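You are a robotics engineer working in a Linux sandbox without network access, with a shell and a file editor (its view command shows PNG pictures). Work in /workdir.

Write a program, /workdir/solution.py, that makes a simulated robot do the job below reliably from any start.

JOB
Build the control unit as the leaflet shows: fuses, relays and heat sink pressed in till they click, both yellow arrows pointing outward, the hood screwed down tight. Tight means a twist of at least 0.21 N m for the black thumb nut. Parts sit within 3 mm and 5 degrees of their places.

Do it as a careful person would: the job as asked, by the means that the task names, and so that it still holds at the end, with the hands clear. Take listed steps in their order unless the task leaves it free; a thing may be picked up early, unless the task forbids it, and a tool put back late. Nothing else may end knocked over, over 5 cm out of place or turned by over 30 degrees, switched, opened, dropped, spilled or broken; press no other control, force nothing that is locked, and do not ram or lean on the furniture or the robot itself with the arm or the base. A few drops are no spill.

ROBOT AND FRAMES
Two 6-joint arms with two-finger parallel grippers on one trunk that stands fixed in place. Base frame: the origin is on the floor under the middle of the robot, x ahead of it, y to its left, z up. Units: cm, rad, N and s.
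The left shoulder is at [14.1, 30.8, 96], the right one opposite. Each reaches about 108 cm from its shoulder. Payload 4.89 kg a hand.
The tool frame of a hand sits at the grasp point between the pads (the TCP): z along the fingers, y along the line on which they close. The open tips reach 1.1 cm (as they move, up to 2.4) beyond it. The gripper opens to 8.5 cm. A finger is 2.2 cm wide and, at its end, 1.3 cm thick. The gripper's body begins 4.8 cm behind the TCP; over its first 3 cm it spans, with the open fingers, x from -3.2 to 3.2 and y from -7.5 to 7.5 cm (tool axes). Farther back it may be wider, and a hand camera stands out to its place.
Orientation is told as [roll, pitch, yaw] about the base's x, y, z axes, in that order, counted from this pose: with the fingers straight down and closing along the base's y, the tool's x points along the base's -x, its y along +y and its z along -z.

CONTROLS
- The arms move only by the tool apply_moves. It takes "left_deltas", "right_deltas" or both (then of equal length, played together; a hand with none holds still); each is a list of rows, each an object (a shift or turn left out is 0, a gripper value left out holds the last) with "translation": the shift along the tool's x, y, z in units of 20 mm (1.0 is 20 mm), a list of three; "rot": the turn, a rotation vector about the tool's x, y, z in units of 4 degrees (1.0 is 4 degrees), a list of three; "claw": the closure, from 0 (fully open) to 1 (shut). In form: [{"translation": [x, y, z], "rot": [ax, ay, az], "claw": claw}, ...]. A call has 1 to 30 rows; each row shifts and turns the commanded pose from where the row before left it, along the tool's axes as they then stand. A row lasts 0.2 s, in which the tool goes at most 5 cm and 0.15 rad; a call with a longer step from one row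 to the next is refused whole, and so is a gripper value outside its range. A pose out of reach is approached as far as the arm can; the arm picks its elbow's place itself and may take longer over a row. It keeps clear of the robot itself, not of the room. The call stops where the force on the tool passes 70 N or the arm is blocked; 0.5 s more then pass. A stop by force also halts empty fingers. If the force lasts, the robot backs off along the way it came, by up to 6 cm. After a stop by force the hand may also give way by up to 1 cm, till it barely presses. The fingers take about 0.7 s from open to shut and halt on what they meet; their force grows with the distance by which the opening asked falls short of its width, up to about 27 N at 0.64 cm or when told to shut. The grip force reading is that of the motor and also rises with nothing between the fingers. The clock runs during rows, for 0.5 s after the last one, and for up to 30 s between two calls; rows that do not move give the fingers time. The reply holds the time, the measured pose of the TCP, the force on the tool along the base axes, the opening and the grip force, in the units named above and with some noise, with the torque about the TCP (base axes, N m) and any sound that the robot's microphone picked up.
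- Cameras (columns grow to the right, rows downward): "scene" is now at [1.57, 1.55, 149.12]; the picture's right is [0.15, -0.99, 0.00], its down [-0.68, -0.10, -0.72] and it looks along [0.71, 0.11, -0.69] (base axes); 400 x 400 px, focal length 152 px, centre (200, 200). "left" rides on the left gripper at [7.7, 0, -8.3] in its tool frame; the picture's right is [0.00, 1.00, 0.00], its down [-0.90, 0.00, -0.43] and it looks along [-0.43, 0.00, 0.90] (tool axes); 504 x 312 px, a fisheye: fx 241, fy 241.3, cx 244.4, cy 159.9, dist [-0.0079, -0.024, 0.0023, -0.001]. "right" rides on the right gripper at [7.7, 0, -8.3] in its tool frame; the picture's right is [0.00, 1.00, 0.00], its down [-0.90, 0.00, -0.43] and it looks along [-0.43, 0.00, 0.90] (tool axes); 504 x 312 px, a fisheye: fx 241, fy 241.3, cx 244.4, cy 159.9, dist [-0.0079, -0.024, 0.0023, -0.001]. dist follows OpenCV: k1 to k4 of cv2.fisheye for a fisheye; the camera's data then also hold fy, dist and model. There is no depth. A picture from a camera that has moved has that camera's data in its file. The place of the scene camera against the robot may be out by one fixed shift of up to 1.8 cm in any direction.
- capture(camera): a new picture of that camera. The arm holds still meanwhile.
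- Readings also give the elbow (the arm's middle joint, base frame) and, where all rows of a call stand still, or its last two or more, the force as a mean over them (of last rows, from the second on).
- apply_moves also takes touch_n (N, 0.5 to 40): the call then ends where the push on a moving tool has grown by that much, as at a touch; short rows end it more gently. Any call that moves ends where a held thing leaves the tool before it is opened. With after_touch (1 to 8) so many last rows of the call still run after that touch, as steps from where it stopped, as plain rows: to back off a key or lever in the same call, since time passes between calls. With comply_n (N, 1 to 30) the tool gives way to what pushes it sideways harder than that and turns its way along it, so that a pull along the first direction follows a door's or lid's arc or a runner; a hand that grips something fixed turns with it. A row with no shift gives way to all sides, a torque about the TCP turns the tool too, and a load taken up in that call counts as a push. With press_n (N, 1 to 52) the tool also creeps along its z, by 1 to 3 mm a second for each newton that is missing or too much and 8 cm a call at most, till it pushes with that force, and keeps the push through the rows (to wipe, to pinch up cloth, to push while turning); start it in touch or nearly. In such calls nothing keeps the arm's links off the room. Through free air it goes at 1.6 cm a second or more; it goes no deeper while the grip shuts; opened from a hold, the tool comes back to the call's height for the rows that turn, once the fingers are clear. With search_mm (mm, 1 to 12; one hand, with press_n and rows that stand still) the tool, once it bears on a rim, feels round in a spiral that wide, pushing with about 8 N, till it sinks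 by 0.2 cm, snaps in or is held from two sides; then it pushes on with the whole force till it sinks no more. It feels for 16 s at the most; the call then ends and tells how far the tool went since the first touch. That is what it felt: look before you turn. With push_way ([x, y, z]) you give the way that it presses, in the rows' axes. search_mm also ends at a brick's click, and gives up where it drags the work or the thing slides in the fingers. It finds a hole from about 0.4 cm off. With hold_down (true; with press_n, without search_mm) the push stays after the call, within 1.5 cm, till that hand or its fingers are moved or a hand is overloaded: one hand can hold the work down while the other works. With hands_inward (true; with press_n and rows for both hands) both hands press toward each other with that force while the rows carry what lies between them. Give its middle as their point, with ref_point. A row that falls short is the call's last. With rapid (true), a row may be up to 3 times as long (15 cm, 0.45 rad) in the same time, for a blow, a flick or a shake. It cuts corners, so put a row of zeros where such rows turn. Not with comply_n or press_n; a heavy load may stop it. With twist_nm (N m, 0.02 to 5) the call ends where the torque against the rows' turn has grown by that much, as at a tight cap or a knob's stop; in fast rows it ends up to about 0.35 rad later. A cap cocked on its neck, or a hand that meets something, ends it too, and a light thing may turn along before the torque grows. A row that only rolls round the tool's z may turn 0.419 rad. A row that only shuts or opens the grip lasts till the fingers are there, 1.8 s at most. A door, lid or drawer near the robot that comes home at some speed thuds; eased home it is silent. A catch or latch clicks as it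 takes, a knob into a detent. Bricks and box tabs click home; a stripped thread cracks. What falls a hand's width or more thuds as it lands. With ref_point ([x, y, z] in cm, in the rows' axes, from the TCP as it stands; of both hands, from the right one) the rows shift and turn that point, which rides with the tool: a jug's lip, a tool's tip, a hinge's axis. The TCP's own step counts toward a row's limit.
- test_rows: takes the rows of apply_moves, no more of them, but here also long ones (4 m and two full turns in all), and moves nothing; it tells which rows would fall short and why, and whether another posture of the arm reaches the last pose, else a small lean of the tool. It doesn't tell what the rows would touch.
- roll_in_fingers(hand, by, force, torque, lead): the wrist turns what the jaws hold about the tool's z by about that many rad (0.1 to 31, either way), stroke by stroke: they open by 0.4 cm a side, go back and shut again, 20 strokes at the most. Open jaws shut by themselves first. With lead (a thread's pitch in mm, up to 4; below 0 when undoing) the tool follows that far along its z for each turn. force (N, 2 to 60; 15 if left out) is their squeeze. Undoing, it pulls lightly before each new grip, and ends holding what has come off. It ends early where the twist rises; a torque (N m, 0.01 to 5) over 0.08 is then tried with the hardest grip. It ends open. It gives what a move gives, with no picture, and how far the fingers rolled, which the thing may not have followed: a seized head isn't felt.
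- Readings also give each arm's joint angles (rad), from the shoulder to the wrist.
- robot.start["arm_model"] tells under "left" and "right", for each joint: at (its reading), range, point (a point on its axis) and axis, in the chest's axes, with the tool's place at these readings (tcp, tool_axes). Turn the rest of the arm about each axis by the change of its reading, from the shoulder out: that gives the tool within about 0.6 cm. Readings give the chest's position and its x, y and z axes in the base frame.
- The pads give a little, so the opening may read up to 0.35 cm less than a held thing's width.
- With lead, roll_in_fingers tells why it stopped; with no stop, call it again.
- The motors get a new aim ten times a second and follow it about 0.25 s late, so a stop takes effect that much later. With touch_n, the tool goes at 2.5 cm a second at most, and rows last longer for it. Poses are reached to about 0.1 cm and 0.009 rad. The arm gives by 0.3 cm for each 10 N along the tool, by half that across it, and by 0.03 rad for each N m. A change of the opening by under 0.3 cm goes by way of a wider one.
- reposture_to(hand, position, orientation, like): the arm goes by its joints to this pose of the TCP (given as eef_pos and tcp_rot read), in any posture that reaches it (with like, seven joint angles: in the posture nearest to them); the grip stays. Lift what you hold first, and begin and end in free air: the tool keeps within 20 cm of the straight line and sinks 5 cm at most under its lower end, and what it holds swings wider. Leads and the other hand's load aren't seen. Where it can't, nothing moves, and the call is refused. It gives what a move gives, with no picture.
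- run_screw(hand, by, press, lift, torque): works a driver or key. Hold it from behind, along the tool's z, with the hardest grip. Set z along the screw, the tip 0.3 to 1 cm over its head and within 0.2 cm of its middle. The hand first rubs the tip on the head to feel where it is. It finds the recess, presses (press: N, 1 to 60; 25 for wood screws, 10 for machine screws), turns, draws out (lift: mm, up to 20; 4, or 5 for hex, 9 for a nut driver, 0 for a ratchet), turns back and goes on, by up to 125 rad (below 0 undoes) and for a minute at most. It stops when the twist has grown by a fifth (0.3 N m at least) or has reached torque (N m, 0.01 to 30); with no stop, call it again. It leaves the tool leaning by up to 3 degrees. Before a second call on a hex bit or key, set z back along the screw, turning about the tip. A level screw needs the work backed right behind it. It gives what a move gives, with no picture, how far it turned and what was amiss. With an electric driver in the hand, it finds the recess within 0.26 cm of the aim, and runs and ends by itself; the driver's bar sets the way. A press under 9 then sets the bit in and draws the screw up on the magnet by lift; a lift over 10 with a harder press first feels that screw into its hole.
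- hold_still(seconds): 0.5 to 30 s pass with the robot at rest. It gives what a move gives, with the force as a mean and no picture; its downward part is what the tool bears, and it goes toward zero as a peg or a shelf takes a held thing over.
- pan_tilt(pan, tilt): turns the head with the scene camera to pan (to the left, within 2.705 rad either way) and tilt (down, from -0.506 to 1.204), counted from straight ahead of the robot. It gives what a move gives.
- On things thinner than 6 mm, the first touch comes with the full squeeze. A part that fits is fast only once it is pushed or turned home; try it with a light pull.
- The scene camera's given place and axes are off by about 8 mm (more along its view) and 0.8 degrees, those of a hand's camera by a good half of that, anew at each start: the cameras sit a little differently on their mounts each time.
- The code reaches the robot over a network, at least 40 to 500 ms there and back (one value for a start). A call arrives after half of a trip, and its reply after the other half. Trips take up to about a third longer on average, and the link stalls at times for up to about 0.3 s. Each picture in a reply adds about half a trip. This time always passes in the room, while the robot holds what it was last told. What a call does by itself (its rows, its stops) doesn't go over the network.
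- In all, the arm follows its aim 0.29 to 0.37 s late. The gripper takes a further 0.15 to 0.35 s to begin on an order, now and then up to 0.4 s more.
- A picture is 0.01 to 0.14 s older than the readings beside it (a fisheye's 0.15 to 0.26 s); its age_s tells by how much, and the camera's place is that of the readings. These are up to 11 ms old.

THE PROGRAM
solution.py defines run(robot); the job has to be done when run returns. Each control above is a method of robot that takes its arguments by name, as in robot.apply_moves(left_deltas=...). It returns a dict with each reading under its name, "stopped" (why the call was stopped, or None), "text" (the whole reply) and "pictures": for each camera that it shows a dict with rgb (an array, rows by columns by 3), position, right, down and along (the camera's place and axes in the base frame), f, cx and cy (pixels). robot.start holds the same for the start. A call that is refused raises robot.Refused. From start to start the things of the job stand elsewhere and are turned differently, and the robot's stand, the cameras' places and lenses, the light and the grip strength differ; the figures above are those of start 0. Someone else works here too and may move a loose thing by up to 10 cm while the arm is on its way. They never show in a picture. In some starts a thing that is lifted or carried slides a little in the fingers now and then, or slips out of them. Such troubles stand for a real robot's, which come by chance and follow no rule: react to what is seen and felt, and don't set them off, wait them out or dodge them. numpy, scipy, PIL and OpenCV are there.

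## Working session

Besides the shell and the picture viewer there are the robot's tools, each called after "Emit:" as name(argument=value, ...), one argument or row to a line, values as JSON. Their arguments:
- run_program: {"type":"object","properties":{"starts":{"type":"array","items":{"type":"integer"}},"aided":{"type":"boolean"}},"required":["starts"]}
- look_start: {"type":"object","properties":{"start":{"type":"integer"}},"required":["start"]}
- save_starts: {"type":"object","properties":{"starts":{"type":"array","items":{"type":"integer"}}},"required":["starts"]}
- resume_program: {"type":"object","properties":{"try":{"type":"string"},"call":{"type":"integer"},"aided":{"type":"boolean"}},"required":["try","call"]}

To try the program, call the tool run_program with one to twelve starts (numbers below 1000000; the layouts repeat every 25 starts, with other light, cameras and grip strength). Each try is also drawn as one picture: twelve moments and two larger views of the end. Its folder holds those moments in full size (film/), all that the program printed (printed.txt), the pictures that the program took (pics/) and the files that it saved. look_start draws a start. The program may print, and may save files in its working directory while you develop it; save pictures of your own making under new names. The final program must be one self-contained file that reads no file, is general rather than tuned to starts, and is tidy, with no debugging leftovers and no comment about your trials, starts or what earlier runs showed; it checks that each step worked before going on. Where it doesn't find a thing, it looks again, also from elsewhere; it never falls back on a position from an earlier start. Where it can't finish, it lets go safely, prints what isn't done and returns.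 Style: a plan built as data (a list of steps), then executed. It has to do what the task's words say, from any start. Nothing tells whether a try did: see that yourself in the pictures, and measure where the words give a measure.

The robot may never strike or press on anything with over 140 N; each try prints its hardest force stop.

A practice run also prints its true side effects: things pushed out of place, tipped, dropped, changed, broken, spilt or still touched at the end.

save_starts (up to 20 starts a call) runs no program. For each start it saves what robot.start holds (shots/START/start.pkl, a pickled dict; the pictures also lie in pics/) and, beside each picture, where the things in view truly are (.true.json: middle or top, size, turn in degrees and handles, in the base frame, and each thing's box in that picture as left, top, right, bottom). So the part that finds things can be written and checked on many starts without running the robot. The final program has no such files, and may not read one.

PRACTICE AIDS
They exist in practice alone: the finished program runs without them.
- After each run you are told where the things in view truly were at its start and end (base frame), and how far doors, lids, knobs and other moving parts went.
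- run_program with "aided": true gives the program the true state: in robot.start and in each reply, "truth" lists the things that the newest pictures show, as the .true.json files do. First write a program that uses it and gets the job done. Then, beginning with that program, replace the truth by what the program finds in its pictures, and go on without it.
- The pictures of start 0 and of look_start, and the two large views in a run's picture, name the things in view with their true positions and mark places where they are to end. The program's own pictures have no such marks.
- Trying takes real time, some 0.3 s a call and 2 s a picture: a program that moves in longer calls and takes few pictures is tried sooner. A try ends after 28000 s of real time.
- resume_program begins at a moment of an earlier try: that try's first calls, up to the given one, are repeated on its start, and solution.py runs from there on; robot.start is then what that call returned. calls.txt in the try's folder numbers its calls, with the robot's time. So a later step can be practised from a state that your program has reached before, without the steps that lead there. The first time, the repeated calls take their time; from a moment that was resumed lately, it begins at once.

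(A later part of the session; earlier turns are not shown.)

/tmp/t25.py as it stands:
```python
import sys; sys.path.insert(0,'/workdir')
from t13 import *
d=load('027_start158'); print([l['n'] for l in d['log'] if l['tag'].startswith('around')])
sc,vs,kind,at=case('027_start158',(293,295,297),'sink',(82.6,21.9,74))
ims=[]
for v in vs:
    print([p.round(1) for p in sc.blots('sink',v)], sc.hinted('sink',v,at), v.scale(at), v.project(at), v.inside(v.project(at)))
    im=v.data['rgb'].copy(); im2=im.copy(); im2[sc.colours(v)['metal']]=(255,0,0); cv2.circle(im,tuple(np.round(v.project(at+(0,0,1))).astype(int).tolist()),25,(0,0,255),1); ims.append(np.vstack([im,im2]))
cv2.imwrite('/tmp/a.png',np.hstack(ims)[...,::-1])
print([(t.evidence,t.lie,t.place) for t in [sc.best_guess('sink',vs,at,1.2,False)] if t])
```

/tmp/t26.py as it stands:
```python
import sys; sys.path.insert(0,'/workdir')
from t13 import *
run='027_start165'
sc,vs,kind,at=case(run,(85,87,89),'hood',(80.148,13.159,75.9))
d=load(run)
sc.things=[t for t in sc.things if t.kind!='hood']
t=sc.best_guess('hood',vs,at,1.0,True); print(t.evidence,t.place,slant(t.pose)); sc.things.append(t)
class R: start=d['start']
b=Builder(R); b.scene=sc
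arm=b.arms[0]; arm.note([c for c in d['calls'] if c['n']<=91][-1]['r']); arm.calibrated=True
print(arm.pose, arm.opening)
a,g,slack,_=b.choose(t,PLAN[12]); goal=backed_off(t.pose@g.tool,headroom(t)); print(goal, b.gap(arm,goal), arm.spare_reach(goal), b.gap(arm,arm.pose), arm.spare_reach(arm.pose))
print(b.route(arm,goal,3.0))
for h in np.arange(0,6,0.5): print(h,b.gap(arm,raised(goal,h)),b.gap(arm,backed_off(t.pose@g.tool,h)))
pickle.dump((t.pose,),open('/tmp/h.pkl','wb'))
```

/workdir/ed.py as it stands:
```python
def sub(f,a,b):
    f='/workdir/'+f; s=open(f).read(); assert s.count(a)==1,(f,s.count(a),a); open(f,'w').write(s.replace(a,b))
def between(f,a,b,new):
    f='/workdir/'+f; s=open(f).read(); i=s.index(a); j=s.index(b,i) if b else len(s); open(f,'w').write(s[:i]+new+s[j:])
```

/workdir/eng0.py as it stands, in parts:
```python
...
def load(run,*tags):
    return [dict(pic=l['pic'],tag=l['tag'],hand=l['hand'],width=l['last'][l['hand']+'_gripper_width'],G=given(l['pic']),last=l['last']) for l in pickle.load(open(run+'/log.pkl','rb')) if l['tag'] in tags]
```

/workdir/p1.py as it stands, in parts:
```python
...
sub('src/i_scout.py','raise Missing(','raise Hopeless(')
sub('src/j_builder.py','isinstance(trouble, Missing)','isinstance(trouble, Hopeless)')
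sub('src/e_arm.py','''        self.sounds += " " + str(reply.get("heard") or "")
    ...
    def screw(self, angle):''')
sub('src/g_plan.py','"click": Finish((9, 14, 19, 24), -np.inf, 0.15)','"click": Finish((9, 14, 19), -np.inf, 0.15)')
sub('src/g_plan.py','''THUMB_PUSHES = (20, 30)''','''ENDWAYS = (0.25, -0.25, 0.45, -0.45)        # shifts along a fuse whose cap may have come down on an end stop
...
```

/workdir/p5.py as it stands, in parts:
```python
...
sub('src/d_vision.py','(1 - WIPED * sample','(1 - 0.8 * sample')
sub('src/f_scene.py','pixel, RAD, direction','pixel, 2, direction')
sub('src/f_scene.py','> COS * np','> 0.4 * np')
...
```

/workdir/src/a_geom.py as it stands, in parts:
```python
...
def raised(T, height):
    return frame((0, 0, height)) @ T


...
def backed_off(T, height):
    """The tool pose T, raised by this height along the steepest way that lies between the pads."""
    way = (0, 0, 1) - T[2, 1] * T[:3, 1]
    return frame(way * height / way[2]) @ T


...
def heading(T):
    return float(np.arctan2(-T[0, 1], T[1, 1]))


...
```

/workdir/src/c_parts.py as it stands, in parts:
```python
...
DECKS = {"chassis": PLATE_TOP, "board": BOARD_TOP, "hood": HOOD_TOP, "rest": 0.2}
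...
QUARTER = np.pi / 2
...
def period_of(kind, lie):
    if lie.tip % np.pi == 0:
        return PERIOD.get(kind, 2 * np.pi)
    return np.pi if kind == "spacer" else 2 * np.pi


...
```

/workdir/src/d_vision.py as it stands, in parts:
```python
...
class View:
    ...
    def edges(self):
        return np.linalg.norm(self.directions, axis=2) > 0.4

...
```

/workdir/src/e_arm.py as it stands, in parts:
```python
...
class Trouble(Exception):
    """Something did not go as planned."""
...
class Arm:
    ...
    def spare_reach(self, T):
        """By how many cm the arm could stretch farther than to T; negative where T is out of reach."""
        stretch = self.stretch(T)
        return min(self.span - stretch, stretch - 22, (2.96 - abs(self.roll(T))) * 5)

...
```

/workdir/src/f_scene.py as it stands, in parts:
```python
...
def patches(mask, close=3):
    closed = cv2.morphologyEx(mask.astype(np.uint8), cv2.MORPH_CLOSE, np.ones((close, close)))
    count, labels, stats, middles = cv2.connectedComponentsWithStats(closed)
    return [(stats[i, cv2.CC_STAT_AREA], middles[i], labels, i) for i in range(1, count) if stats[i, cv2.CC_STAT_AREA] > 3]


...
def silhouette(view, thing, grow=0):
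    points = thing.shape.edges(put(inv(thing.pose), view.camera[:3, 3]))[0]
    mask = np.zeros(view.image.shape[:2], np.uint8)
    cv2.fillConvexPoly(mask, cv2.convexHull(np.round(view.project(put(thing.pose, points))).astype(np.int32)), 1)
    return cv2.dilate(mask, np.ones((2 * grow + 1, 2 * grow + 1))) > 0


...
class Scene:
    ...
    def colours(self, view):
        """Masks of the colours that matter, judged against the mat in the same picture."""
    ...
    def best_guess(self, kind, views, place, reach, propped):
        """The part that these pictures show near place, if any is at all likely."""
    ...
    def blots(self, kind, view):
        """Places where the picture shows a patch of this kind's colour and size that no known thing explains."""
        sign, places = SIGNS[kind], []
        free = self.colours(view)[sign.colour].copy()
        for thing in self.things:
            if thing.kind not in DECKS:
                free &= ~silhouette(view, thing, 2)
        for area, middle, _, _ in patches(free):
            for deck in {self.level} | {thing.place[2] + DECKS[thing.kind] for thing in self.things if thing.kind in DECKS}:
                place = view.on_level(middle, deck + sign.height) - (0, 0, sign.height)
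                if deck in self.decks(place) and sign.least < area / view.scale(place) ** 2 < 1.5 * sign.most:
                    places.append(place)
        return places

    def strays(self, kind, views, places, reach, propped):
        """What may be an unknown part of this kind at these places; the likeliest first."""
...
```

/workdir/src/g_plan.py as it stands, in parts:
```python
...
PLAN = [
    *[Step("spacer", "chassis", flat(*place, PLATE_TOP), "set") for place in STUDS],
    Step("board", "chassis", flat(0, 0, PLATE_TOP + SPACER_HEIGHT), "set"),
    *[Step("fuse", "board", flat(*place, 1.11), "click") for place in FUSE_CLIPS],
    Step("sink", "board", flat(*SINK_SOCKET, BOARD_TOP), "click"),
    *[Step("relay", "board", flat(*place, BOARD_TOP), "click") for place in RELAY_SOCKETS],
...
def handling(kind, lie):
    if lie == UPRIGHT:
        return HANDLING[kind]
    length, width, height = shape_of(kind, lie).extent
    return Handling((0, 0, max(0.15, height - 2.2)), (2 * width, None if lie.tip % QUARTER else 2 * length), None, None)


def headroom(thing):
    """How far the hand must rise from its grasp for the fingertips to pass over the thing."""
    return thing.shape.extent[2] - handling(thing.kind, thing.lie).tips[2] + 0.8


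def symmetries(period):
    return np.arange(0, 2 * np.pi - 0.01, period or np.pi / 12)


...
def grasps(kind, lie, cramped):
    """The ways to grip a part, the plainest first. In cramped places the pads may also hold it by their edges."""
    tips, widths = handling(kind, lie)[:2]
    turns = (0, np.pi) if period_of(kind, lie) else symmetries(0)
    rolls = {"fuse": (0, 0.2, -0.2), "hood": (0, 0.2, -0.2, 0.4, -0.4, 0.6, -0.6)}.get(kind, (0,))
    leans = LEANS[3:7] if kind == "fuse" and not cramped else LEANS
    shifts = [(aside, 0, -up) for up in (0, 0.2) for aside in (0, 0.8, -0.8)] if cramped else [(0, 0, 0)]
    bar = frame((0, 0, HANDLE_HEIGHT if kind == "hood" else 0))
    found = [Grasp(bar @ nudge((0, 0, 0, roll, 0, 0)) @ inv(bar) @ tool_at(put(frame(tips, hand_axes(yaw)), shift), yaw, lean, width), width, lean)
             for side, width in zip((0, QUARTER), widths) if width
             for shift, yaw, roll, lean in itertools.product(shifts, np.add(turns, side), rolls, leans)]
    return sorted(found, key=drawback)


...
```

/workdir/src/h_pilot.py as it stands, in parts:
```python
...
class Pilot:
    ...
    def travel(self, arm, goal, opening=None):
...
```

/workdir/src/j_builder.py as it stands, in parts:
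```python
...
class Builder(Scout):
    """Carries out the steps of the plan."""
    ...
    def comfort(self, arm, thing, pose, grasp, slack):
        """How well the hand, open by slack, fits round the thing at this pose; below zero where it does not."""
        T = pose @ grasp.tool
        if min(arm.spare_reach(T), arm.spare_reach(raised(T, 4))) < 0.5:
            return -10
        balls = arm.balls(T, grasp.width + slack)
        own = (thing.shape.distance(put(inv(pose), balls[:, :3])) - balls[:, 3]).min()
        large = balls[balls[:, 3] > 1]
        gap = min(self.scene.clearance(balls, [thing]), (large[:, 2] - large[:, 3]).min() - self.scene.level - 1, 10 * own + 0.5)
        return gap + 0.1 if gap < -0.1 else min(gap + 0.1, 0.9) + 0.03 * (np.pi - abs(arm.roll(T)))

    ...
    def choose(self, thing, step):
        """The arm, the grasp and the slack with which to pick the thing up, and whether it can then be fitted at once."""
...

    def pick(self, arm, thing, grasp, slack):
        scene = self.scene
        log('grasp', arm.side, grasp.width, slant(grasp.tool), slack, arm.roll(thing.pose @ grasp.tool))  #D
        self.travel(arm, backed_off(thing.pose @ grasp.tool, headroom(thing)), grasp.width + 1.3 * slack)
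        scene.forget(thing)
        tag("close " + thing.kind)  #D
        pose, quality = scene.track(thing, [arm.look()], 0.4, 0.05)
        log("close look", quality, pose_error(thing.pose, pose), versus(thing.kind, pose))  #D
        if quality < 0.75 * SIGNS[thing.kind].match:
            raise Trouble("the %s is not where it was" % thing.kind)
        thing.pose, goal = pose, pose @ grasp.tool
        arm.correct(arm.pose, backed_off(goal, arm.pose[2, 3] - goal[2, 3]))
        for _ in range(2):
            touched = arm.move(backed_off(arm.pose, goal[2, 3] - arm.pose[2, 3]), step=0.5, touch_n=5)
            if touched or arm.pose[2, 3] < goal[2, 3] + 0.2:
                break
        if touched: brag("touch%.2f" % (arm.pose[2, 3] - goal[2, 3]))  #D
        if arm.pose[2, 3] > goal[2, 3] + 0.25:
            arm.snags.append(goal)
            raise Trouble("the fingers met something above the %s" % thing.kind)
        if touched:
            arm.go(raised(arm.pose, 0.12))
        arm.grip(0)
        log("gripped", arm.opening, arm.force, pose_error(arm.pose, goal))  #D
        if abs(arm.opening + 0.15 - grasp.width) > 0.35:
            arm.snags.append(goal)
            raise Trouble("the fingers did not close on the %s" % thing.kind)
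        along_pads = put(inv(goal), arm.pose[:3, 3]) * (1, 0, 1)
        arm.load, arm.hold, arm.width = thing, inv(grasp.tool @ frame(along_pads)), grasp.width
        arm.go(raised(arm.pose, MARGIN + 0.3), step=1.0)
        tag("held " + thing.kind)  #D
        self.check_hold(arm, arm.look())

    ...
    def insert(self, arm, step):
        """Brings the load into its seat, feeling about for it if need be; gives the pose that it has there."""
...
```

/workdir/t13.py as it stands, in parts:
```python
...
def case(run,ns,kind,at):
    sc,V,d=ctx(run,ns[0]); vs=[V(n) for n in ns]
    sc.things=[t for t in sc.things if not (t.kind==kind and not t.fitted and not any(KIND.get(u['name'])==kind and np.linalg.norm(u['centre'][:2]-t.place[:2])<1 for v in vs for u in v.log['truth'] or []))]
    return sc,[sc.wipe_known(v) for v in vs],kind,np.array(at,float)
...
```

```bash
cd /workdir && python - <<'EOF'
import sys; sys.path.insert(0,'/workdir')
from ed import *
sub('src/j_builder.py','''if min(arm.spare_reach(T), arm.spare_reach(raised(T, 4))) < 0.5:''','''if min(map(arm.spare_reach, (T, raised(T, 4), backed_off(T, 4)))) < 0.5:''')
sub('src/j_builder.py','''        self.travel(arm, backed_off(thing.pose @ grasp.tool, headroom(thing)), grasp.width + 1.3 * slack)
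''','''        arm.snags.append(thing.pose @ grasp.tool)
        self.travel(arm, backed_off(thing.pose @ grasp.tool, headroom(thing)), grasp.width + 1.3 * slack)
''')
sub('src/j_builder.py','''            arm.snags.append(goal)
            raise Trouble("the fingers met''','''            raise Trouble("the fingers met''')
sub('src/j_builder.py','''            arm.snags.append(goal)
            raise Trouble("the fingers did not close on the %s" % thing.kind)
''','''            raise Trouble("the fingers did not close on the %s" % thing.kind)
        arm.snags.pop()
''')
sub('src/j_builder.py','''    def pick(self, arm, thing, grasp, slack):
''','''    def pick(self, arm, thing, grasp, slack):
        """Grips the thing and lifts it. The grasp counts as a snag until the fingers have closed on it."""
''')
sub('src/g_plan.py','''(2 * width, None if lie.tip % QUARTER else 2 * length), None, None)''','''(2 * width, 2 * length), None, None)''')
sub('src/g_plan.py','''    tips, widths = handling(kind, lie)[:2]
    turns =''','''    tips, widths = handling(kind, lie)[:2]
    if lie.tip % QUARTER and not cramped:
        widths = widths[:1]
    turns =''')
sub('src/f_scene.py','''        free = self.colours(view)[sign.colour].copy()
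        for thing in self.things:
            if thing.kind not in DECKS:
                free &= ~silhouette(view, thing, 2)
        for area, middle, _, _ in patches(free):
''','''        free, beside = (self.colours(view)[sign.colour].copy() for _ in range(2))
        for thing in self.things:
            outside = ~silhouette(view, thing, 2)
            beside &= outside
            free &= outside | (thing.kind in DECKS)
        for area, middle, _, _ in patches(free) + patches(beside):
''')
EOF
timeout 400 python /tmp/t26.py | head -12 | cut -c1-200;  timeout 200 python /tmp/t25.py
cat > /tmp/t27.py <<'EOF'
import sys; sys.path.insert(0,'/workdir')
from t13 import *
run='027_start164'
sc,vs,kind,at=case(run,(144,146,148),'nut',(80.663,-49.191,74.1))
d=load(run)
t=sc.best_guess('nut',vs,at,1.0,False); print(t.evidence,t.place,t.lie,heading(t.pose),t.shape.extent); sc.things.append(t)
class R: start=d['start']
b=Builder(R); b.scene=sc; b.arms.reverse()
for a in b.arms: a.calibrated=True
t0=time.time()
a,g,slack,_=b.choose(t,PLAN[13]); print(a.side,g.width,g.lean,slack,b.comfort(a,t,t.pose,g,slack),time.time()-t0)
sc,vs,kind,at=case('027_start158',(293,295,297),'sink',(82.6,21.9,74))
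bl=[p for v in vs for p in sc.blots('sink',v)]
print([(t.evidence,t.lie,t.place) for t in sc.strays('sink',vs,bl,1.0,True)])
EOF
timeout 300 python /tmp/t27.py
```

```text
0.5825163011801446 [80.148 13.159 75.923] 0.3035952333825581
[[ -1.      0.      0.002  39.89 ]
 [ -0.      1.     -0.003  55.89 ]
 [ -0.002  -0.003  -1.    107.81 ]
 [  0.      0.      0.      1.   ]] 2.68
[[ 0.186  0.977 -0.102 83.059]
 [ 0.982 -0.186  0.016 12.635]
 [-0.003 -0.103 -0.995 87.907]
 [ 0.     0.     0.     1.   ]] 1.592848893345855 5.844495432505013 4 10.971897539474265
[array([[ -1.   ,   0.   ,   0.002,  39.89 ],
       [ -0.   ,   1.   ,  -0.003,  55.89 ],
       [ -0.002,  -0.003,  -1.   , 107.81 ],
[156, 158, 160, 183, 185, 187, 209, 211, 213, 293, 295, 297]
[array([74.8, 31.4, 76. ]), array([83.8, 47.5, 74.2]), array([84. , 47.7, 74. ]), array([86.5, -3.4, 74. ])] True 8.247890407064801 [180.139 192.425] True
[array([82.5, 21.9, 74. ])] True 9.814610238261068 [183.178  83.47 ] True
[array([88.8, 45.2, 74.2]), array([89. , 45.2, 74. ]), array([82.6, 22.2, 74. ])] True 7.97855427420666 [282.089 207.378] True
[(np.float64(0.20581824042169333), Lie(spin=1.5707963267948966, tip=1.5707963267948966), array([82.581, 21.928, 74.015]))]
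0.4733585016204169 [ 80.664 -49.189  74.129] Lie(spin=0, tip=0.82) -1.376921595197406 [1.399 1.369 2.814]Traceback (most recent call last):
  File "/tmp/t27.py", line 11, in <module>
    a,g,slack,_=b.choose(t,PLAN[13]); print(a.side,g.width,g.lean,slack,b.comfort(a,t,t.pose,g,slack),time.time()-t0)
                ~~~~~~~~^^^^^^^^^^^^
  File "/workdir/src/j_builder.py", line 71, in choose
    raise Trouble("the %s is out of reach" % thing.kind)
tl.Trouble: the nut is out of reach
```

```bash
cd /workdir && python - <<'EOF'
import sys; sys.path.insert(0,'/workdir')
from ed import *
sub('src/g_plan.py','''(2 * width, 2 * length), None, None)''','''(2 * width, None if lie.tip % QUARTER else 2 * length), None, None)''')
sub('src/g_plan.py','''    if lie.tip % QUARTER and not cramped:
        widths = widths[:1]
    turns = (0, np.pi) if period_of(kind, lie) else symmetries(0)
''','''    any_turn = not period_of(kind, lie) or (cramped and lie.tip % QUARTER)
    turns = symmetries(0) if any_turn else (0, np.pi)
''')
sub('src/g_plan.py','''In cramped places the pads may also hold it by their edges."""''','''In cramped places the pads' edges may serve, and a leaning nut any side."""''')
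EOF
timeout 300 python /tmp/t27.py; (timeout 400 python t7.py 0 1 2 3 4 5 6 7 8 9 10 11 > /tmp/o1.txt 2>&1 & timeout 400 python t7.py 12 13 14 15 16 17 18 19 20 21 22 23 24 > /tmp/o2.txt 2>&1; wait); cat /tmp/o1.txt /tmp/o2.txt
```

```text
0.4733585016204169 [ 80.664 -49.189  74.129] Lie(spin=0, tip=0.82) -1.376921595197406 [1.399 1.369 2.814]
right 2.738959641248367 -0.2 1.2 0.9784085165720872 2.4691030979156494
[(np.float64(0.2052389208992193), Lie(spin=1.5707963267948966, tip=1.5707963267948966), array([82.583, 21.927, 74.015]))]
0 left 20s sp sp sp bo fu fu si re re in down-fan fa ho0.3 nu nu
1 left 20s sp sp sp sp bo fu fu si down-rel re re in fa ho0.5 nu nu
2 right 17s sp sp sp sp bo fu fu si re in fa ho0.4 nu down-nut nu
3 left 15s sp sp bo fu fu si down-rel re re in fa ho0.4 nu nu
4 left 14s sp sp bo fu fu si re re in fa ho0.3 nu nu
5 left 20s sp sp sp sp bo fu fu si re re down-inl in fa ho0.3 nu nu
6 left 20s sp sp bo fu fu si re re down-inl in fa ho0.5 down-nut nu nu
7 left 18s sp down-spa sp sp bo fu fu si down-rel re re in fa ho0.4 down-nut nu nu
8 left 17s sp bo fu fu si re down-rel re in fa ho0.5 nu nu
9 right 17s sp sp sp bo fu fu si re re in down-fan fa ho0.6 nu down-nut nu
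10 right 19s sp sp sp bo fu fu si re re in fa ho0.4 nu
11 right 19s sp sp bo fu fu si re re in down-fan fa ho0.5 nu nu
12 left 19s sp sp sp bo fu fu si re down-rel re in down-fan fa ho0.3 nu nu
13 left 18s sp sp bo fu fu si re re in fa ho0.3 nu nu
14 right 20s sp sp sp sp bo fu fu si re re in fa ho0.4 down-nut nu down-nut nu
15 left 18s sp sp bo fu fu si re re down-inl in down-fan fa ho0.4 nu nu
16 right 14s sp sp sp bo fu fu si re re in fa ho0.4 down-nut nu
17 left 17s sp sp sp bo fu si re re in fa ho0.0 nu nu
18 right 18s sp sp sp bo fu fu si re re down-inl in down-fan fa ho0.8 nu nu
19 left 23s sp sp sp bo fu fu si down-rel re in fa ho0.5 nu down-nut nu
20 left 14s sp sp sp bo fu fu si re re down-inl in fa ho0.6 nu
21 right 18s sp sp sp sp bo fu fu si re re in fa ho0.7 down-nut nu nu
22 left 22s sp bo fu fu si re down-inl in fa ho0.5 nu down-nut nu
23 left 14s sp bo fu fu down-rel re re in fa ho0.5 nu nu
24 left 13s bo fu fu si re in fa ho0.3 nu nu
```

```bash
cd /workdir && head -c 300 src/a_geom.py; ls src; python build.py final && head -20 solution.py && grep -nE "#D|#F|brag|log\(|tag\(|SPY|truth|open\(|pickle|ALLSPOTS|audit|induce|keep\(" solution.py; python - <<'EOF'
import ast,re,collections
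s=open('/workdir/solution.py').read(); t=ast.parse(s)
names=collections.Counter(re.findall(r'[A-Za-z_]\w*',s))
for n in ast.walk(t):
    if isinstance(n,(ast.FunctionDef,ast.ClassDef)) and names[n.name]<2: print('unused',n.name)
    if isinstance(n,ast.FunctionDef):
        loads={x.id for x in ast.walk(n) if isinstance(x,ast.Name) and isinstance(x.ctx,ast.Load)}
        stores={x.id for x in ast.walk(n) if isinstance(x,ast.Name) and isinstance(x.ctx,ast.Store)}|{a.arg for a in n.args.args}
        u=stores-loads-{'_','self'}
        if u: print('unused in',n.name,u)
for n in t.body:
    if isinstance(n,ast.Assign):
        for x in ast.walk(n.targets[0]):
            if isinstance(x,ast.Name) and names[x.id]<2: print('unused',x.id)
print(max(map(len,s.splitlines())), sum(len(l)>140 for l in s.splitlines()))
import builtins
defined=set(dir(builtins))|{x.id for x in ast.walk(t) if isinstance(x,ast.Name) and isinstance(x.ctx,ast.Store)}|{x.name for x in ast.walk(t) if isinstance(x,(ast.FunctionDef,ast.ClassDef,ast.ExceptHandler))}|{x.arg for x in ast.walk(t) if isinstance(x,ast.arg)}|{(a.asname or a.name) for x in ast.walk(t) if isinstance(x,(ast.Import,ast.ImportFrom)) for a in x.names}
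print('undefined',{x.id for x in ast.walk(t) if isinstance(x,ast.Name)}-defined)
EOF
grep -n "#" solution.py | grep -v "# ------" | cut -c1-170
```

```text
import collections
import copy
import functools
import itertools

import cv2
import numpy as np
from scipy.ndimage import maximum_filter1d
from scipy.spatial.transform import Rotation

# ---------------------------------------------------------------- geometry

inv = np.linalg.inv
DOWN = np.diag([-1a_geom.py
b_shape.py
c_parts.py
d_vision.py
e_arm.py
f_scene.py
g_plan.py
h_pilot.py
i_scout.py
j_builder.py
1965 lines
import collections
import copy
import functools
import itertools

import cv2
import numpy as np
from scipy.ndimage import maximum_filter1d
from scipy.spatial.transform import Rotation

# ---------------------------------------------------------------- geometry

inv = np.linalg.inv
DOWN = np.diag([-1.0, 1.0, -1.0])        # the tool's axes with the fingers straight down


def turn(vector):
    """The rotation matrix of a rotation vector."""
    return cv2.Rodrigues(np.asarray(vector, float))[0]

835:    logs = np.log(image + 8)
884:    colour = np.log(sample(view.image, view.project(points)) + 8)
979:            tint, light = tint_of(view.image), np.log(view.image + 8).mean(2)
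147 6
undefined set()
14:DOWN = np.diag([-1.0, 1.0, -1.0])        # the tool's axes with the fingers straight down
257:PITCH, THREAD = 0.1, 0.62        # a nut's way for each turn, and in all
258:TWIST = 0.3                      # N m; the job asks for 0.21 at least
357:# The smallest turn about the vertical after which a thing looks the same; 0 for round ones.
361:# The height of the surface on which a falling part may land.
364:# How a part lies: its turn about its own axis, and the angle by which it has then tipped over toward x.
401:        self.evidence = 0.0           # its best edge match
402:        self.detail = 0.0             # pixels to the cm in the picture that its pose is from
418:COARSE, FINE = (12, 10, 8, 6, 4, 3, 2, 1.5), (3, 2, 1.5)        # pixels within which edges are sought, round by round
446:        self.wiped = None             # where the edges of known things have been taken out
636:GRAIN = np.array([0.1] * 3 + [np.radians(0.5)] * 3)        # the arm follows its aim in steps of this size
653:        self.lens = np.eye(4)             # the camera's true place against its given one
655:        self.bias = np.zeros(6)           # from the readings to the pose that the pictures give
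657:        self.snags = []                   # tool poses in which a grasp has failed
658:        self.load = None                  # the thing in the fingers,
659:        self.hold, self.width = None, 0   # its pose in the tool frame and its width between the pads
804:BENCH_HEIGHT = 74.0          # a first guess; the calibration measures it
807:# How a thing shows on the mat: its colour, the least and greatest patch of it in cm2, the height of that patch's middle,
808:# the pixels to the cm that it takes to tell it, and the least edge match. Large things come first.
825:STRAY_MATCH = 0.23           # the least edge match for a part that may lie anyhow
826:PROPS = (0, 0.4, 1.1, 1.8)   # heights above a surface at which a part that is propped up is sought
827:TILTS = {                    # and the turns about its x and y that are tried then, besides none
901:        self.last_seen = {}           # for each kind, where one was lost from sight
1225:# A kind of part, the thing that takes it, its pose there, and how it is made fast.
1241:# The forces tried in turn to bring a part to its seat, how near it must come unless it clicks,
1242:# and the size of the sideways steps that are tried if it sticks at the entry.
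1251:GENTLE = 14                  # N; a part that is not yet guided is pushed no harder
1252:ENDWAYS = (0.25, -0.25, 0.45, -0.45)        # shifts along a fuse whose cap may have come down on an end stop
1255:# Where the fingertips go in the part's frame, its widths along y and x (None: not to be gripped so),
1256:# how far above its seat it is clear of what guides it in, and from which height down it is surely guided.
1271:# The tool's pose in the part's frame, the width between the pads and how far the fingers lean along the pads.
1272:# A grasp that serves to set a toppled part up also has that part's next lie, and the frame that goes with it.
1336:HIGH = 112.0        # the TCP's height for moves before the bench is known
1337:MARGIN = 1.8        # kept from all things while travelling
1353:        self.busy = None          # the arm that is over the bench
1435:# From where the chassis is seen for the calibration: the hand's turn, its lean (outward, leftward) and the distance.
1438:TIME_LIMIT = 3600        # s; after this no more parts are sought
1615:SWINGS = (0, 0.5, -0.5, 1.1, -1.1, 1.8, -1.8, 2.6, -2.6)        # turns that a part may be given when it is put down
1617:# Ways to get hold of a part just to move it: whether the pads' edges may serve, the fingers' slack and the least comfort.
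```

```bash
cd /workdir && python - <<'EOF'
s=open('src/a_geom.py').read()
open('src/a_geom.py','w').write('''"""Builds the control unit that the leaflet shows.

The hand cameras find the parts by laying models of their edges on the pictures. PLAN lists the steps; for each, the part is
picked up, aligned over its seat and pushed or screwed home, and a click, the twist or a picture has to show that it is there.
"""

'''+s)
EOF
python build.py final && cp solution.py old/final_028.py && cp -r src old/src_028 && python -c "import solution; print(len(solution.PLAN))"
```

```text
1971 lines
15
```

Emit:
run_program(
  starts=[167,168,169,170,171,172,173,174,175,176,177,178],
)

```text
start 167: the program ran to its end; ended at 1249 s after 422 calls; force stops 0; side effects: none; picture: runs/028_start167/film.png
truly, at the start (base frame, cm): control board middle [69.6, 45.3, 75.4], turned 100.0 degrees; white spacer middle [79.3, 64.2, 74.6], turned -30.0 degrees; white spacer middle [92.9, 22.7, 74.6], turned -145.0 degrees; white spacer middle [80.3, 35.3, 74.6], turned 169.0 degrees; white spacer middle [63.1, 29.7, 74.6], turned 107.0 degrees; cooling fan middle [86.3, 16.1, 76.5], turned 72.0 degrees; mains inlet middle [64.4, 16.5, 75.6], turned 58.0 degrees; clear hood middle [78.3, -12.3, 78.7], turned -93.0 degrees; cartridge fuse middle [88.6, 39.2, 75.3], turned -56.0 degrees; cartridge fuse middle [92.5, 41.9, 75.3], turned -56.0 degrees; plug-in relay middle [85.4, 55.7, 75.2], turned 163.0 degrees; plug-in relay middle [78.7, 57.7, 75.2], turned 109.0 degrees; black thumb nut middle [84.8, 10.8, 74.9], turned 23.0 degrees; black thumb nut middle [66.7, -10.7, 74.9], turned -160.0 degrees; steel chassis middle [74.7, 21.0, 77.9], turned -90.0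 degrees
truly, at the end (base frame, cm): control board middle [74.7, 21.0, 77.3], turned -90.0 degrees; cooling fan middle [74.6, 30.8, 77.2], turned -90.0 degrees; mains inlet middle [74.7, 11.4, 76.3], turned -90.0 degrees; clear hood middle [74.7, 21.1, 79.4], turned -90.0 degrees; cartridge fuse middle [74.2, 17.3, 77.0], turned -90.0 degrees; cartridge fuse middle [71.7, 17.3, 77.0], turned -90.0 degrees; plug-in relay middle [76.6, 25.9, 77.3], turned 90.0 degrees; plug-in relay middle [72.6, 25.8, 77.3], turned -90.0 degrees; heat sink middle [77.6, 17.6, 77.3], turned -90.0 degrees; black thumb nut middle [70.3, 29.8, 81.4], turned -8.0 degrees; black thumb nut middle [79.1, 12.2, 81.4], turned -177.0 degrees; blue power relay middle [69.0, -66.6, 76.7], turned 180.0 degrees
The control unit is built.

start 168: the program ran to its end; ended at 1318 s after 456 calls; force stops 0; side effects: none; picture: runs/028_start168/film.png
truly, at the start (base frame, cm): control board middle [64.1, -15.2, 75.4], turned 50.0 degrees; white spacer middle [76.7, -41.8, 74.6], turned 105.0 degrees; white spacer middle [73.4, 6.5, 74.6], turned -113.0 degrees; white spacer middle [62.3, -33.1, 74.6], turned 69.0 degrees; cooling fan middle [97.6, -19.1, 76.5], turned 102.0 degrees; mains inlet middle [101.6, -55.2, 75.6], turned -121.0 degrees; clear hood middle [112.3, -48.8, 78.7], turned 133.0 degrees; cartridge fuse middle [80.7, -5.7, 75.3], turned -8.0 degrees; plug-in relay middle [90.9, -26.0, 75.2], turned 112.0 degrees; plug-in relay middle [50.2, -17.1, 75.2], turned -146.0 degrees; heat sink middle [57.5, -5.8, 75.2], turned -148.0 degrees; black thumb nut middle [95.9, -56.1, 74.9], turned 51.0 degrees; black thumb nut middle [90.8, -54.1, 74.9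], turned -127.0 degrees; fuse rest middle [80.3, -8.1, 74.6], turned -8.0 degrees; steel chassis middle [80.4, -31.3, 77.9], turned -45.0 degrees
truly, at the end (base frame, cm): control board middle [80.4, -31.3, 77.3], turned -45.0 degrees; white spacer middle [81.8, -38.3, 75.3], turned 119.0 degrees; white spacer middle [87.5, -32.7, 75.3], turned -24.0 degrees; white spacer middle [73.3, -29.8, 75.3], turned 53.0 degrees; cooling fan middle [73.5, -24.4, 77.2], turned -45.0 degrees; clear hood middle [80.4, -31.3, 79.4], turned 135.0 degrees; cartridge fuse middle [82.6, -34.2, 77.0], turned -45.0 degrees; cartridge fuse middle [80.8, -35.9, 77.0], turned -45.0 degrees; plug-in relay middle [78.3, -26.4, 77.3], turned 135.0 degrees; plug-in relay middle [75.5, -29.2, 77.3], turned 135.0 degrees; heat sink middle [84.9, -31.6, 77.3], turned 135.0 degrees; black thumb nut middle [89.7, -34.4, 81.4], turned 35.0 degrees; black thumb nut middle [71.0, -28.1, 81.4], turned -139.0 degrees
The control unit is built.

start 169: the program ran to its end; ended at 1452 s after 479 calls; force stops 0; side effects: none; picture: runs/028_start169/film.png
truly, at the start (base frame, cm): control board middle [73.3, 40.3, 75.4], turned 7.0 degrees; white spacer middle [78.4, -0.4, 74.6], turned -121.0 degrees; white spacer middle [89.3, 5.7, 74.6], turned 167.0 degrees; cooling fan middle [88.5, 25.6, 76.5], turned 28.0 degrees; mains inlet middle [78.8, -12.2, 75.6], turned -142.0 degrees; clear hood middle [101.2, -8.7, 78.7], turned 21.0 degrees; cartridge fuse middle [90.9, 37.8, 75.3], turned -88.0 degrees; cartridge fuse middle [95.7, 38.0, 75.3], turned -88.0 degrees; plug-in relay middle [98.8, 22.1, 75.2], turned 157.0 degrees; plug-in relay middle [93.1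, 15.2, 75.2], turned 0.0 degrees; heat sink middle [86.9, 51.9, 75.2], turned -91.0 degrees; black thumb nut middle [71.5, -16.2, 74.9], turned -156.0 degrees; black thumb nut middle [79.4, -27.2, 74.9], turned -34.0 degrees; steel chassis middle [74.7, 21.0, 77.9], turned -90.0 degrees; fuse rest middle [93.2, 37.9, 74.6], turned -88.0 degrees
truly, at the end (base frame, cm): control board middle [74.6, 21.0, 77.3], turned -90.0 degrees; cooling fan middle [74.4, 30.8, 77.2], turned -90.0 degrees; mains inlet middle [74.5, 11.5, 76.3], turned -90.0 degrees; clear hood middle [74.5, 21.1, 79.4], turned 90.0 degrees; cartridge fuse middle [74.1, 17.4, 77.0], turned 90.0 degrees; cartridge fuse middle [71.6, 17.3, 77.0], turned 90.0 degrees; plug-in relay middle [72.6, 25.9, 77.3], turned 90.0 degrees; plug-in relay middle [76.6, 25.9, 77.3], turned -90.0 degrees; heat sink middle [77.5, 17.6, 77.3], turned 90.0 degrees; black thumb nut middle [70.1, 29.8, 81.4], turned -157.0 degrees; black thumb nut middle [78.9, 12.3, 81.4], turned -32.0 degrees; blue power relay middle [69.0, -66.6, 76.7], turned 180.0 degrees
The control unit is built.

start 170: the program ran to its end; ended at 1235 s after 419 calls; force stops 0; side effects: none; picture: runs/028_start170/film.png
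truly, at the start (base frame, cm): control board middle [71.4, 54.3, 75.4], turned -90.0 degrees; white spacer middle [63.6, 8.4, 74.6], turned -100.0 degrees; white spacer middle [78.2, 1.4, 74.6], turned 16.0 degrees; white spacer middle [82.9, 46.9, 74.6], turned -131.0 degrees; cooling fan middle [72.4, -4.3, 76.5], turned 155.0 degrees; mains inlet middle [94.5, -0.5, 75.6], turned -112.0 degrees; clear hood middle [90.4, -18.4, 78.7], turned 85.0 degrees; cartridge fuse middle [90.9, 41.4, 75.3], turned -90.0 degrees; cartridge fuse middle [95.7, 41.4, 75.3], turned -90.0 degrees; plug-in relay middle [87.3, 50.2, 75.2], turned -53.0 degrees; plug-in relay middle [88.6, 23.2, 75.2], turned 99.0 degrees; heat sink middle [79.2, 41.1, 75.2], turned 37.0 degrees; black thumb nut middle [63.3, 18.1, 74.9], turned -126.0 degrees; black thumb nut middle [89.1, 10.3, 74.9], turned -118.0 degrees; steel chassis middle [74.7, 21.0, 77.9], turned -90.0 degrees
truly, at the end (base frame, cm): control board middle [74.7, 20.9, 77.3], turned -90.0 degrees; cooling fan middle [74.7, 30.8, 77.2], turned -91.0 degrees; mains inlet middle [74.6, 11.3, 76.3], turned -90.0 degrees; clear hood middle [74.5, 20.9, 79.4], turned 89.0 degrees; cartridge fuse middle [74.2, 17.3, 77.0], turned 90.0 degrees; cartridge fuse middle [71.7, 17.3, 77.0], turned 90.0 degrees; plug-in relay middle [72.7, 25.9, 77.3], turned -91.0 degrees; plug-in relay middle [76.7, 25.8, 77.3], turned 89.0 degrees; heat sink middle [77.6, 17.5, 77.3], turned -91.0 degrees; black thumb nut middle [70.3, 29.8, 81.4], turned -140.0 degrees; black thumb nut middle [79.0, 12.2, 81.4], turned -150.0 degrees; blue power relay middle [69.0, -66.6, 76.7], turned 180.0 degrees
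The control unit is built.

start 171: the program ran to its end; ended at 1239 s after 441 calls; force stops 0; side effects: none; picture: runs/028_start171/film.png
truly, at the start (base frame, cm): control board middle [53.6, -23.9, 75.4], turned -134.0 degrees; white spacer middle [64.6, -4.1, 74.6], turned -59.0 degrees; cooling fan middle [63.8, -44.4, 76.5], turned -155.0 degrees; mains inlet middle [86.3, -57.5, 75.6], turned -38.0 degrees; clear hood middle [109.9, -46.3, 78.7], turned 151.0 degrees; cartridge fuse middle [67.5, -18.8, 75.3], turned -31.0 degrees; cartridge fuse middle [70.0, -14.7, 75.3], turned -31.0 degrees; plug-in relay middle [91.4, -23.2, 75.2], turned 39.0 degrees; plug-in relay middle [53.3, -10.8, 75.2], turned -52.0 degrees; heat sink middle [82.9, -29.5, 75.2], turned -39.0 degrees; black thumb nut middle [101.0, -75.5, 74.9], turned 179.0 degrees; black thumb nut middle [81.0, -55.0, 74.9], turned 93.0 degrees; fuse rest middle [68.7, -16.8, 74.6], turned -31.0 degrees; steel chassis middle [73.3, -38.4, 77.9], turned -45.0 degrees; leaflet middle [97.4, -4.9, 87.3], turned -45.0 degrees
truly, at the end (base frame, cm): control board middle [73.3, -38.4, 77.3], turned -45.0 degrees; white spacer middle [66.2, -36.9, 75.3], turned -174.0 degrees; white spacer middle [74.6, -45.4, 75.3], turned 147.0 degrees; white spacer middle [71.8, -31.3, 75.3], turned -67.0 degrees; cooling fan middle [66.2, -31.5, 77.2], turned -45.0 degrees; clear hood middle [73.3, -38.3, 79.4], turned 135.0 degrees; cartridge fuse middle [75.5, -41.3, 76.9], turned -45.0 degrees; plug-in relay middle [71.2, -33.5, 77.3], turned -45.0 degrees; plug-in relay middle [68.4, -36.4, 77.3], turned -44.0 degrees; heat sink middle [77.7, -38.7, 77.3], turned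 -44.0 degrees; black thumb nut middle [63.9, -35.3, 81.4], turned -77.0 degrees
The control unit is built.

start 172: the program ran to its end; ended at 1143 s after 366 calls; force stops 0; side effects: none; picture: runs/028_start172/film.png
truly, at the start (base frame, cm): control board middle [71.7, 56.2, 75.4], turned -17.0 degrees; white spacer middle [65.0, 29.6, 74.6], turned 179.0 degrees; cooling fan middle [71.2, -6.4, 76.5], turned 176.0 degrees; mains inlet middle [77.4, -15.5, 75.6], turned -7.0 degrees; clear hood middle [93.0, -12.1, 78.7], turned 99.0 degrees; cartridge fuse middle [87.7, 46.7, 75.3], turned -89.0 degrees; cartridge fuse middle [92.5, 46.8, 75.3], turned -89.0 degrees; plug-in relay middle [88.2, 24.7, 75.2], turned -13.0 degrees; plug-in relay middle [76.5, 44.0, 75.2], turned 155.0 degrees; heat sink middle [85.5, 61.3, 75.2], turned 144.0 degrees; black thumb nut middle [72.2, 0.3, 74.9], turned 90.0 degrees; black thumb nut middle [74.9, -25.7, 74.9], turned 179.0 degrees; steel chassis middle [74.7, 21.0, 77.9], turned -90.0 degrees
truly, at the end (base frame, cm): control board middle [74.8, 21.0, 77.3], turned -90.0 degrees; cooling fan middle [71.2, -6.4, 76.5], turned 176.0 degrees; mains inlet middle [77.4, -15.5, 75.6], turned -7.0 degrees; clear hood middle [93.0, -12.1, 78.7], turned 99.0 degrees; cartridge fuse middle [74.3, 17.3, 77.0], turned 90.0 degrees; cartridge fuse middle [75.7, 20.0, 77.0], turned 0.0 degrees; plug-in relay middle [88.2, 24.7, 75.2], turned -13.0 degrees; plug-in relay middle [76.5, 44.0, 75.2], turned 155.0 degrees; heat sink middle [85.5, 61.3, 75.2], turned 144.0 degrees; black thumb nut middle [72.2, 0.3, 74.9], turned 90.0 degrees; blue power relay middle [69.0, -66.6, 76.7], turned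 180.0 degrees
Stopped: the fuse is out of reach.
Not fitted: fuse, sink, relay, relay, inlet, fan, hood, nut, nut.

start 173: the program ran to its end; ended at 1127 s after 405 calls; force stops 0; side effects: none; picture: runs/028_start173/film.png
truly, at the start (base frame, cm): control board middle [76.6, 50.8, 75.4], turned 3.0 degrees; white spacer middle [70.4, 38.4, 74.6], turned -16.0 degrees; cooling fan middle [77.3, 3.8, 76.5], turned 120.0 degrees; mains inlet middle [65.8, -20.9, 75.6], turned -23.0 degrees; clear hood middle [90.9, -7.5, 78.7], turned -104.0 degrees; cartridge fuse middle [93.9, 38.9, 75.3], turned -64.0 degrees; cartridge fuse middle [98.2, 41.0, 75.3], turned -64.0 degrees; plug-in relay middle [97.4, 50.9, 75.2], turned -51.0 degrees; heat sink middle [86.4, 25.3, 75.2], turned 10.0 degrees; black thumb nut middle [69.2, -2.2, 74.9], turned 177.0 degrees; black thumb nut middle [60.2, 24.1, 74.9], turned 154.0 degrees; steel chassis middle [74.7, 21.0, 77.9], turned -90.0 degrees
truly, at the end (base frame, cm): control board middle [74.6, 21.0, 77.3], turned -90.0 degrees; cooling fan middle [74.6, 30.9, 77.2], turned -90.0 degrees; mains inlet middle [74.7, 11.4, 76.3], turned -90.0 degrees; clear hood middle [74.6, 21.0, 79.4], turned 90.0 degrees; cartridge fuse middle [74.1, 17.3, 76.9], turned -90.0 degrees; cartridge fuse middle [71.6, 17.3, 77.0], turned -90.0 degrees; plug-in relay middle [72.6, 25.9, 77.3], turned -89.0 degrees; plug-in relay middle [76.6, 25.9, 77.3], turned -90.0 degrees; heat sink middle [77.5, 17.6, 77.3], turned -90.0 degrees; black thumb nut middle [79.1, 12.3, 81.4], turned 161.0 degrees; black thumb nut middle [70.2, 29.8, 81.4], turned 127.0 degrees; blue power relay middle [69.0, -66.6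, 76.7], turned 180.0 degrees
The control unit is built.

start 174: the program ran to its end; ended at 1189 s after 438 calls; force stops 0; side effects: none; picture: runs/028_start174/film.png
truly, at the start (base frame, cm): control board middle [70.4, 46.0, 75.4], turned 98.0 degrees; cooling fan middle [89.1, 13.0, 76.5], turned 11.0 degrees; mains inlet middle [65.9, -6.3, 75.6], turned 106.0 degrees; clear hood middle [87.3, -10.1, 78.7], turned -83.0 degrees; cartridge fuse middle [84.7, 44.1, 75.3], turned -57.0 degrees; cartridge fuse middle [88.7, 46.7, 75.3], turned -57.0 degrees; plug-in relay middle [71.6, 61.4, 75.2], turned 40.0 degrees; plug-in relay middle [102.1, 49.7, 75.2], turned -90.0 degrees; heat sink middle [84.7, 34.9, 75.2], turned 148.0 degrees; black thumb nut middle [68.0, -1.0, 74.9], turned 52.0 degrees; black thumb nut middle [72.5, 4.4, 74.9], turned -80.0 degrees; steel chassis middle [74.7, 21.0, 77.9], turned -90.0 degrees
truly, at the end (base frame, cm): control board middle [74.5, 20.9, 77.3], turned -90.0 degrees; cooling fan middle [74.6, 30.8, 77.2], turned -90.0 degrees; mains inlet middle [74.6, 11.4, 76.3], turned -90.0 degrees; clear hood middle [74.5, 21.0, 79.4], turned -90.0 degrees; cartridge fuse middle [74.1, 17.3, 76.9], turned -90.0 degrees; cartridge fuse middle [71.6, 17.3, 77.0], turned -90.0 degrees; plug-in relay middle [72.5, 25.8, 77.3], turned -90.0 degrees; plug-in relay middle [76.5, 25.8, 77.3], turned 90.0 degrees; heat sink middle [77.5, 17.5, 77.3], turned 91.0 degrees; black thumb nut middle [79.0, 12.2, 81.4], turned 37.0 degrees; black thumb nut middle [70.2, 29.8, 81.4], turned -48.0 degrees; blue power relay middle [69.0, -66.6, 76.7], turned 180.0 degrees
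The control unit is built.

start 175: the program ran to its end; ended at 1291 s after 464 calls; force stops 0; side effects: none; picture: runs/028_start175/film.png
truly, at the start (base frame, cm): control board middle [69.8, 59.3, 75.4], turned -97.0 degrees; white spacer middle [95.2, 61.9, 74.6], turned 132.0 degrees; white spacer middle [63.1, 30.8, 74.6], turned -152.0 degrees; white spacer middle [69.1, 4.0, 74.6], turned -19.0 degrees; cooling fan middle [94.8, 14.2, 76.5], turned -135.0 degrees; mains inlet middle [72.5, -6.0, 75.6], turned 159.0 degrees; clear hood middle [92.1, -0.2, 78.7], turned 3.0 degrees; cartridge fuse middle [88.3, 38.5, 75.3], turned -62.0 degrees; cartridge fuse middle [92.6, 40.7, 75.3], turned -62.0 degrees; plug-in relay middle [68.5, 46.6, 75.2], turned -58.0 degrees; plug-in relay middle [86.5, 60.1, 75.2], turned -119.0 degrees; heat sink middle [80.0, 57.9, 75.2], turned 130.0 degrees; black thumb nut middle [70.6, 12.3, 74.9], turned 65.0 degrees; black thumb nut middle [72.5, -13.0, 74.9], turned -89.0 degrees; steel chassis middle [74.7, 31.0, 77.9], turned -90.0 degrees
truly, at the end (base frame, cm): control board middle [74.7, 31.0, 77.3], turned -90.0 degrees; cooling fan middle [74.7, 40.7, 77.2], turned -90.0 degrees; mains inlet middle [74.7, 21.4, 76.3], turned -90.0 degrees; clear hood middle [74.6, 30.9, 79.4], turned 90.0 degrees; cartridge fuse middle [74.2, 27.4, 76.9], turned -90.0 degrees; cartridge fuse middle [71.7, 27.3, 77.0], turned -90.0 degrees; plug-in relay middle [76.7, 35.9, 77.3], turned 90.0 degrees; plug-in relay middle [72.7, 35.9, 77.3], turned -89.0 degrees; heat sink middle [77.6, 27.6, 77.3], turned 90.0 degrees; black thumb nut middle [70.3, 39.7, 81.4], turned 64.0 degrees; black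 thumb nut middle [79.1, 22.1, 81.4], turned -90.0 degrees; blue power relay middle [69.0, -56.6, 76.7], turned 180.0 degrees
The control unit is built.

start 176: the program ran to its end; ended at 1342 s after 482 calls; force stops 0; side effects: none; picture: runs/028_start176/film.png
truly, at the start (base frame, cm): control board middle [71.5, 42.7, 75.4], turned -162.0 degrees; white spacer middle [63.2, 19.8, 74.6], turned -39.0 degrees; white spacer middle [85.5, 38.9, 74.6], turned 48.0 degrees; white spacer middle [68.9, -5.2, 74.6], turned -135.0 degrees; white spacer middle [89.0, 28.2, 74.6], turned -63.0 degrees; cooling fan middle [90.5, 10.6, 76.5], turned -164.0 degrees; mains inlet middle [85.7, -2.9, 75.6], turned -20.0 degrees; clear hood middle [103.7, -11.1, 78.7], turned 60.0 degrees; cartridge fuse middle [92.5, 38.0, 75.3], turned -81.0 degrees; cartridge fuse middle [97.2, 38.7, 75.3], turned -81.0 degrees; plug-in relay middle [99.3, 45.5, 75.2], turned -116.0 degrees; plug-in relay middle [80.9, 52.9, 75.2], turned 141.0 degrees; heat sink middle [91.8, 47.2, 75.2], turned -4.0 degrees; black thumb nut middle [71.6, -0.6, 74.9], turned 11.0 degrees; black thumb nut middle [76.7, -9.7, 74.9], turned -107.0 degrees; steel chassis middle [74.7, 21.0, 77.9], turned -90.0 degrees
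truly, at the end (base frame, cm): control board middle [74.7, 20.9, 77.3], turned -90.0 degrees; cooling fan middle [74.7, 30.7, 77.2], turned -90.0 degrees; mains inlet middle [74.7, 11.4, 76.3], turned -90.0 degrees; clear hood middle [74.8, 20.9, 79.4], turned 90.0 degrees; cartridge fuse middle [74.2, 17.4, 77.0], turned -90.0 degrees; cartridge fuse middle [71.7, 17.3, 77.0], turned 90.0 degrees; plug-in relay middle [72.7, 25.8, 77.3], turned 90.0 degrees; plug-in relay middle [76.7, 25.8, 77.3], turned 90.0 degrees; heat sink middle [77.6, 17.5, 77.3], turned -90.0 degrees; black thumb nut middle [70.3, 29.8, 81.4], turned 15.0 degrees; black thumb nut middle [79.1, 12.2, 81.4], turned -122.0 degrees; blue power relay middle [69.0, -66.6, 76.7], turned 180.0 degrees
The control unit is built.

start 177: the program ran to its end; ended at 1403 s after 487 calls; force stops 0; side effects: none; picture: runs/028_start177/film.png
truly, at the start (base frame, cm): control board middle [48.5, -20.5, 75.4], turned 169.0 degrees; white spacer middle [54.6, -8.8, 74.6], turned 32.0 degrees; white spacer middle [92.7, -59.3, 74.6], turned -5.0 degrees; white spacer middle [89.9, -44.0, 74.6], turned 98.0 degrees; cooling fan middle [91.5, -29.9, 76.5], turned 60.0 degrees; mains inlet middle [87.0, -53.1, 75.6], turned 172.0 degrees; clear hood middle [105.5, -43.2, 78.7], turned -39.0 degrees; cartridge fuse middle [69.5, -16.9, 75.3], turned -38.0 degrees; cartridge fuse middle [72.4, -13.1, 75.3], turned -38.0 degrees; plug-in relay middle [73.4, -4.1, 75.2], turned 100.0 degrees; plug-in relay middle [93.9, -21.3, 75.2], turned 122.0 degrees; heat sink middle [63.5, -22.5, 75.2], turned 76.0 degrees; black thumb nut middle [91.0, -67.4, 74.9], turned 118.0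 degrees; black thumb nut middle [98.8, -75.9, 74.9], turned 130.0 degrees; fuse rest middle [70.9, -15.1, 74.6], turned -38.0 degrees
truly, at the end (base frame, cm): control board middle [73.4, -38.3, 77.3], turned -45.0 degrees; white spacer middle [71.9, -31.2, 75.3], turned 29.0 degrees; white spacer middle [66.2, -36.9, 75.3], turned 67.0 degrees; white spacer middle [80.4, -39.7, 75.3], turned -127.0 degrees; cooling fan middle [66.4, -31.4, 77.2], turned -45.0 degrees; mains inlet middle [80.0, -45.1, 76.3], turned -45.0 degrees; clear hood middle [73.4, -38.2, 79.4], turned -45.0 degrees; cartridge fuse middle [75.6, -41.2, 76.9], turned -45.0 degrees; cartridge fuse middle [73.9, -43.0, 77.0], turned -45.0 degrees; plug-in relay middle [68.5, -36.2, 77.3], turned -45.0 degrees; plug-in relay middle [71.3, -33.4, 77.3], turned 135.0 degrees; heat sink middle [77.8, -38.6, 77.3], turned -44.0 degrees; black thumb nut middle [63.9, -35.2, 81.4], turned 129.0 degrees
The control unit is built.

start 178: the program ran to its end; ended at 1246 s after 439 calls; force stops 0; side effects: none; picture: runs/028_start178/film.png
truly, at the start (base frame, cm): control board middle [70.4, 64.7, 75.4], turned -119.0 degrees; white spacer middle [93.1, 34.0, 74.6], turned -168.0 degrees; white spacer middle [75.9, 8.2, 74.6], turned 168.0 degrees; cooling fan middle [64.8, -10.0, 76.5], turned -73.0 degrees; mains inlet middle [72.8, -4.7, 75.6], turned -112.0 degrees; clear hood middle [91.2, -6.8, 78.7], turned -96.0 degrees; cartridge fuse middle [81.4, 47.3, 75.3], turned -106.0 degrees; cartridge fuse middle [86.0, 46.0, 75.3], turned -106.0 degrees; plug-in relay middle [97.1, 58.7, 75.2], turned 47.0 degrees; plug-in relay middle [87.8, 33.5, 75.2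], turned -169.0 degrees; heat sink middle [81.8, 56.4, 75.2], turned -179.0 degrees; black thumb nut middle [69.7, 0.4, 74.9], turned -175.0 degrees; black thumb nut middle [87.5, 9.1, 74.9], turned -162.0 degrees; blue power relay middle [69.0, -61.6, 76.7], turned 180.0 degrees; black power relay middle [75.1, -61.6, 76.7], turned 180.0 degrees; orange power relay middle [81.2, -61.6, 76.7], turned 180.0 degrees
truly, at the end (base frame, cm): control board middle [74.7, 26.1, 77.3], turned -90.0 degrees; cooling fan middle [74.6, 35.8, 77.2], turned -90.0 degrees; mains inlet middle [74.6, 16.4, 76.3], turned -90.0 degrees; clear hood middle [74.5, 25.9, 79.4], turned -90.0 degrees; cartridge fuse middle [74.2, 22.4, 77.0], turned 90.0 degrees; cartridge fuse middle [71.7, 22.4, 77.0], turned 90.0 degrees; plug-in relay middle [72.7, 31.0, 77.3], turned 90.0 degrees; plug-in relay middle [76.7, 31.0, 77.3], turned -90.0 degrees; heat sink middle [77.6, 22.7, 77.3], turned 90.0 degrees; black thumb nut middle [79.0, 17.2, 81.4], turned 172.0 degrees; black thumb nut middle [70.2, 34.8, 81.4], turned -178.0 degrees; blue power relay middle [69.0, -61.6, 76.7], turned 180.0 degrees
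The control unit is built.
```

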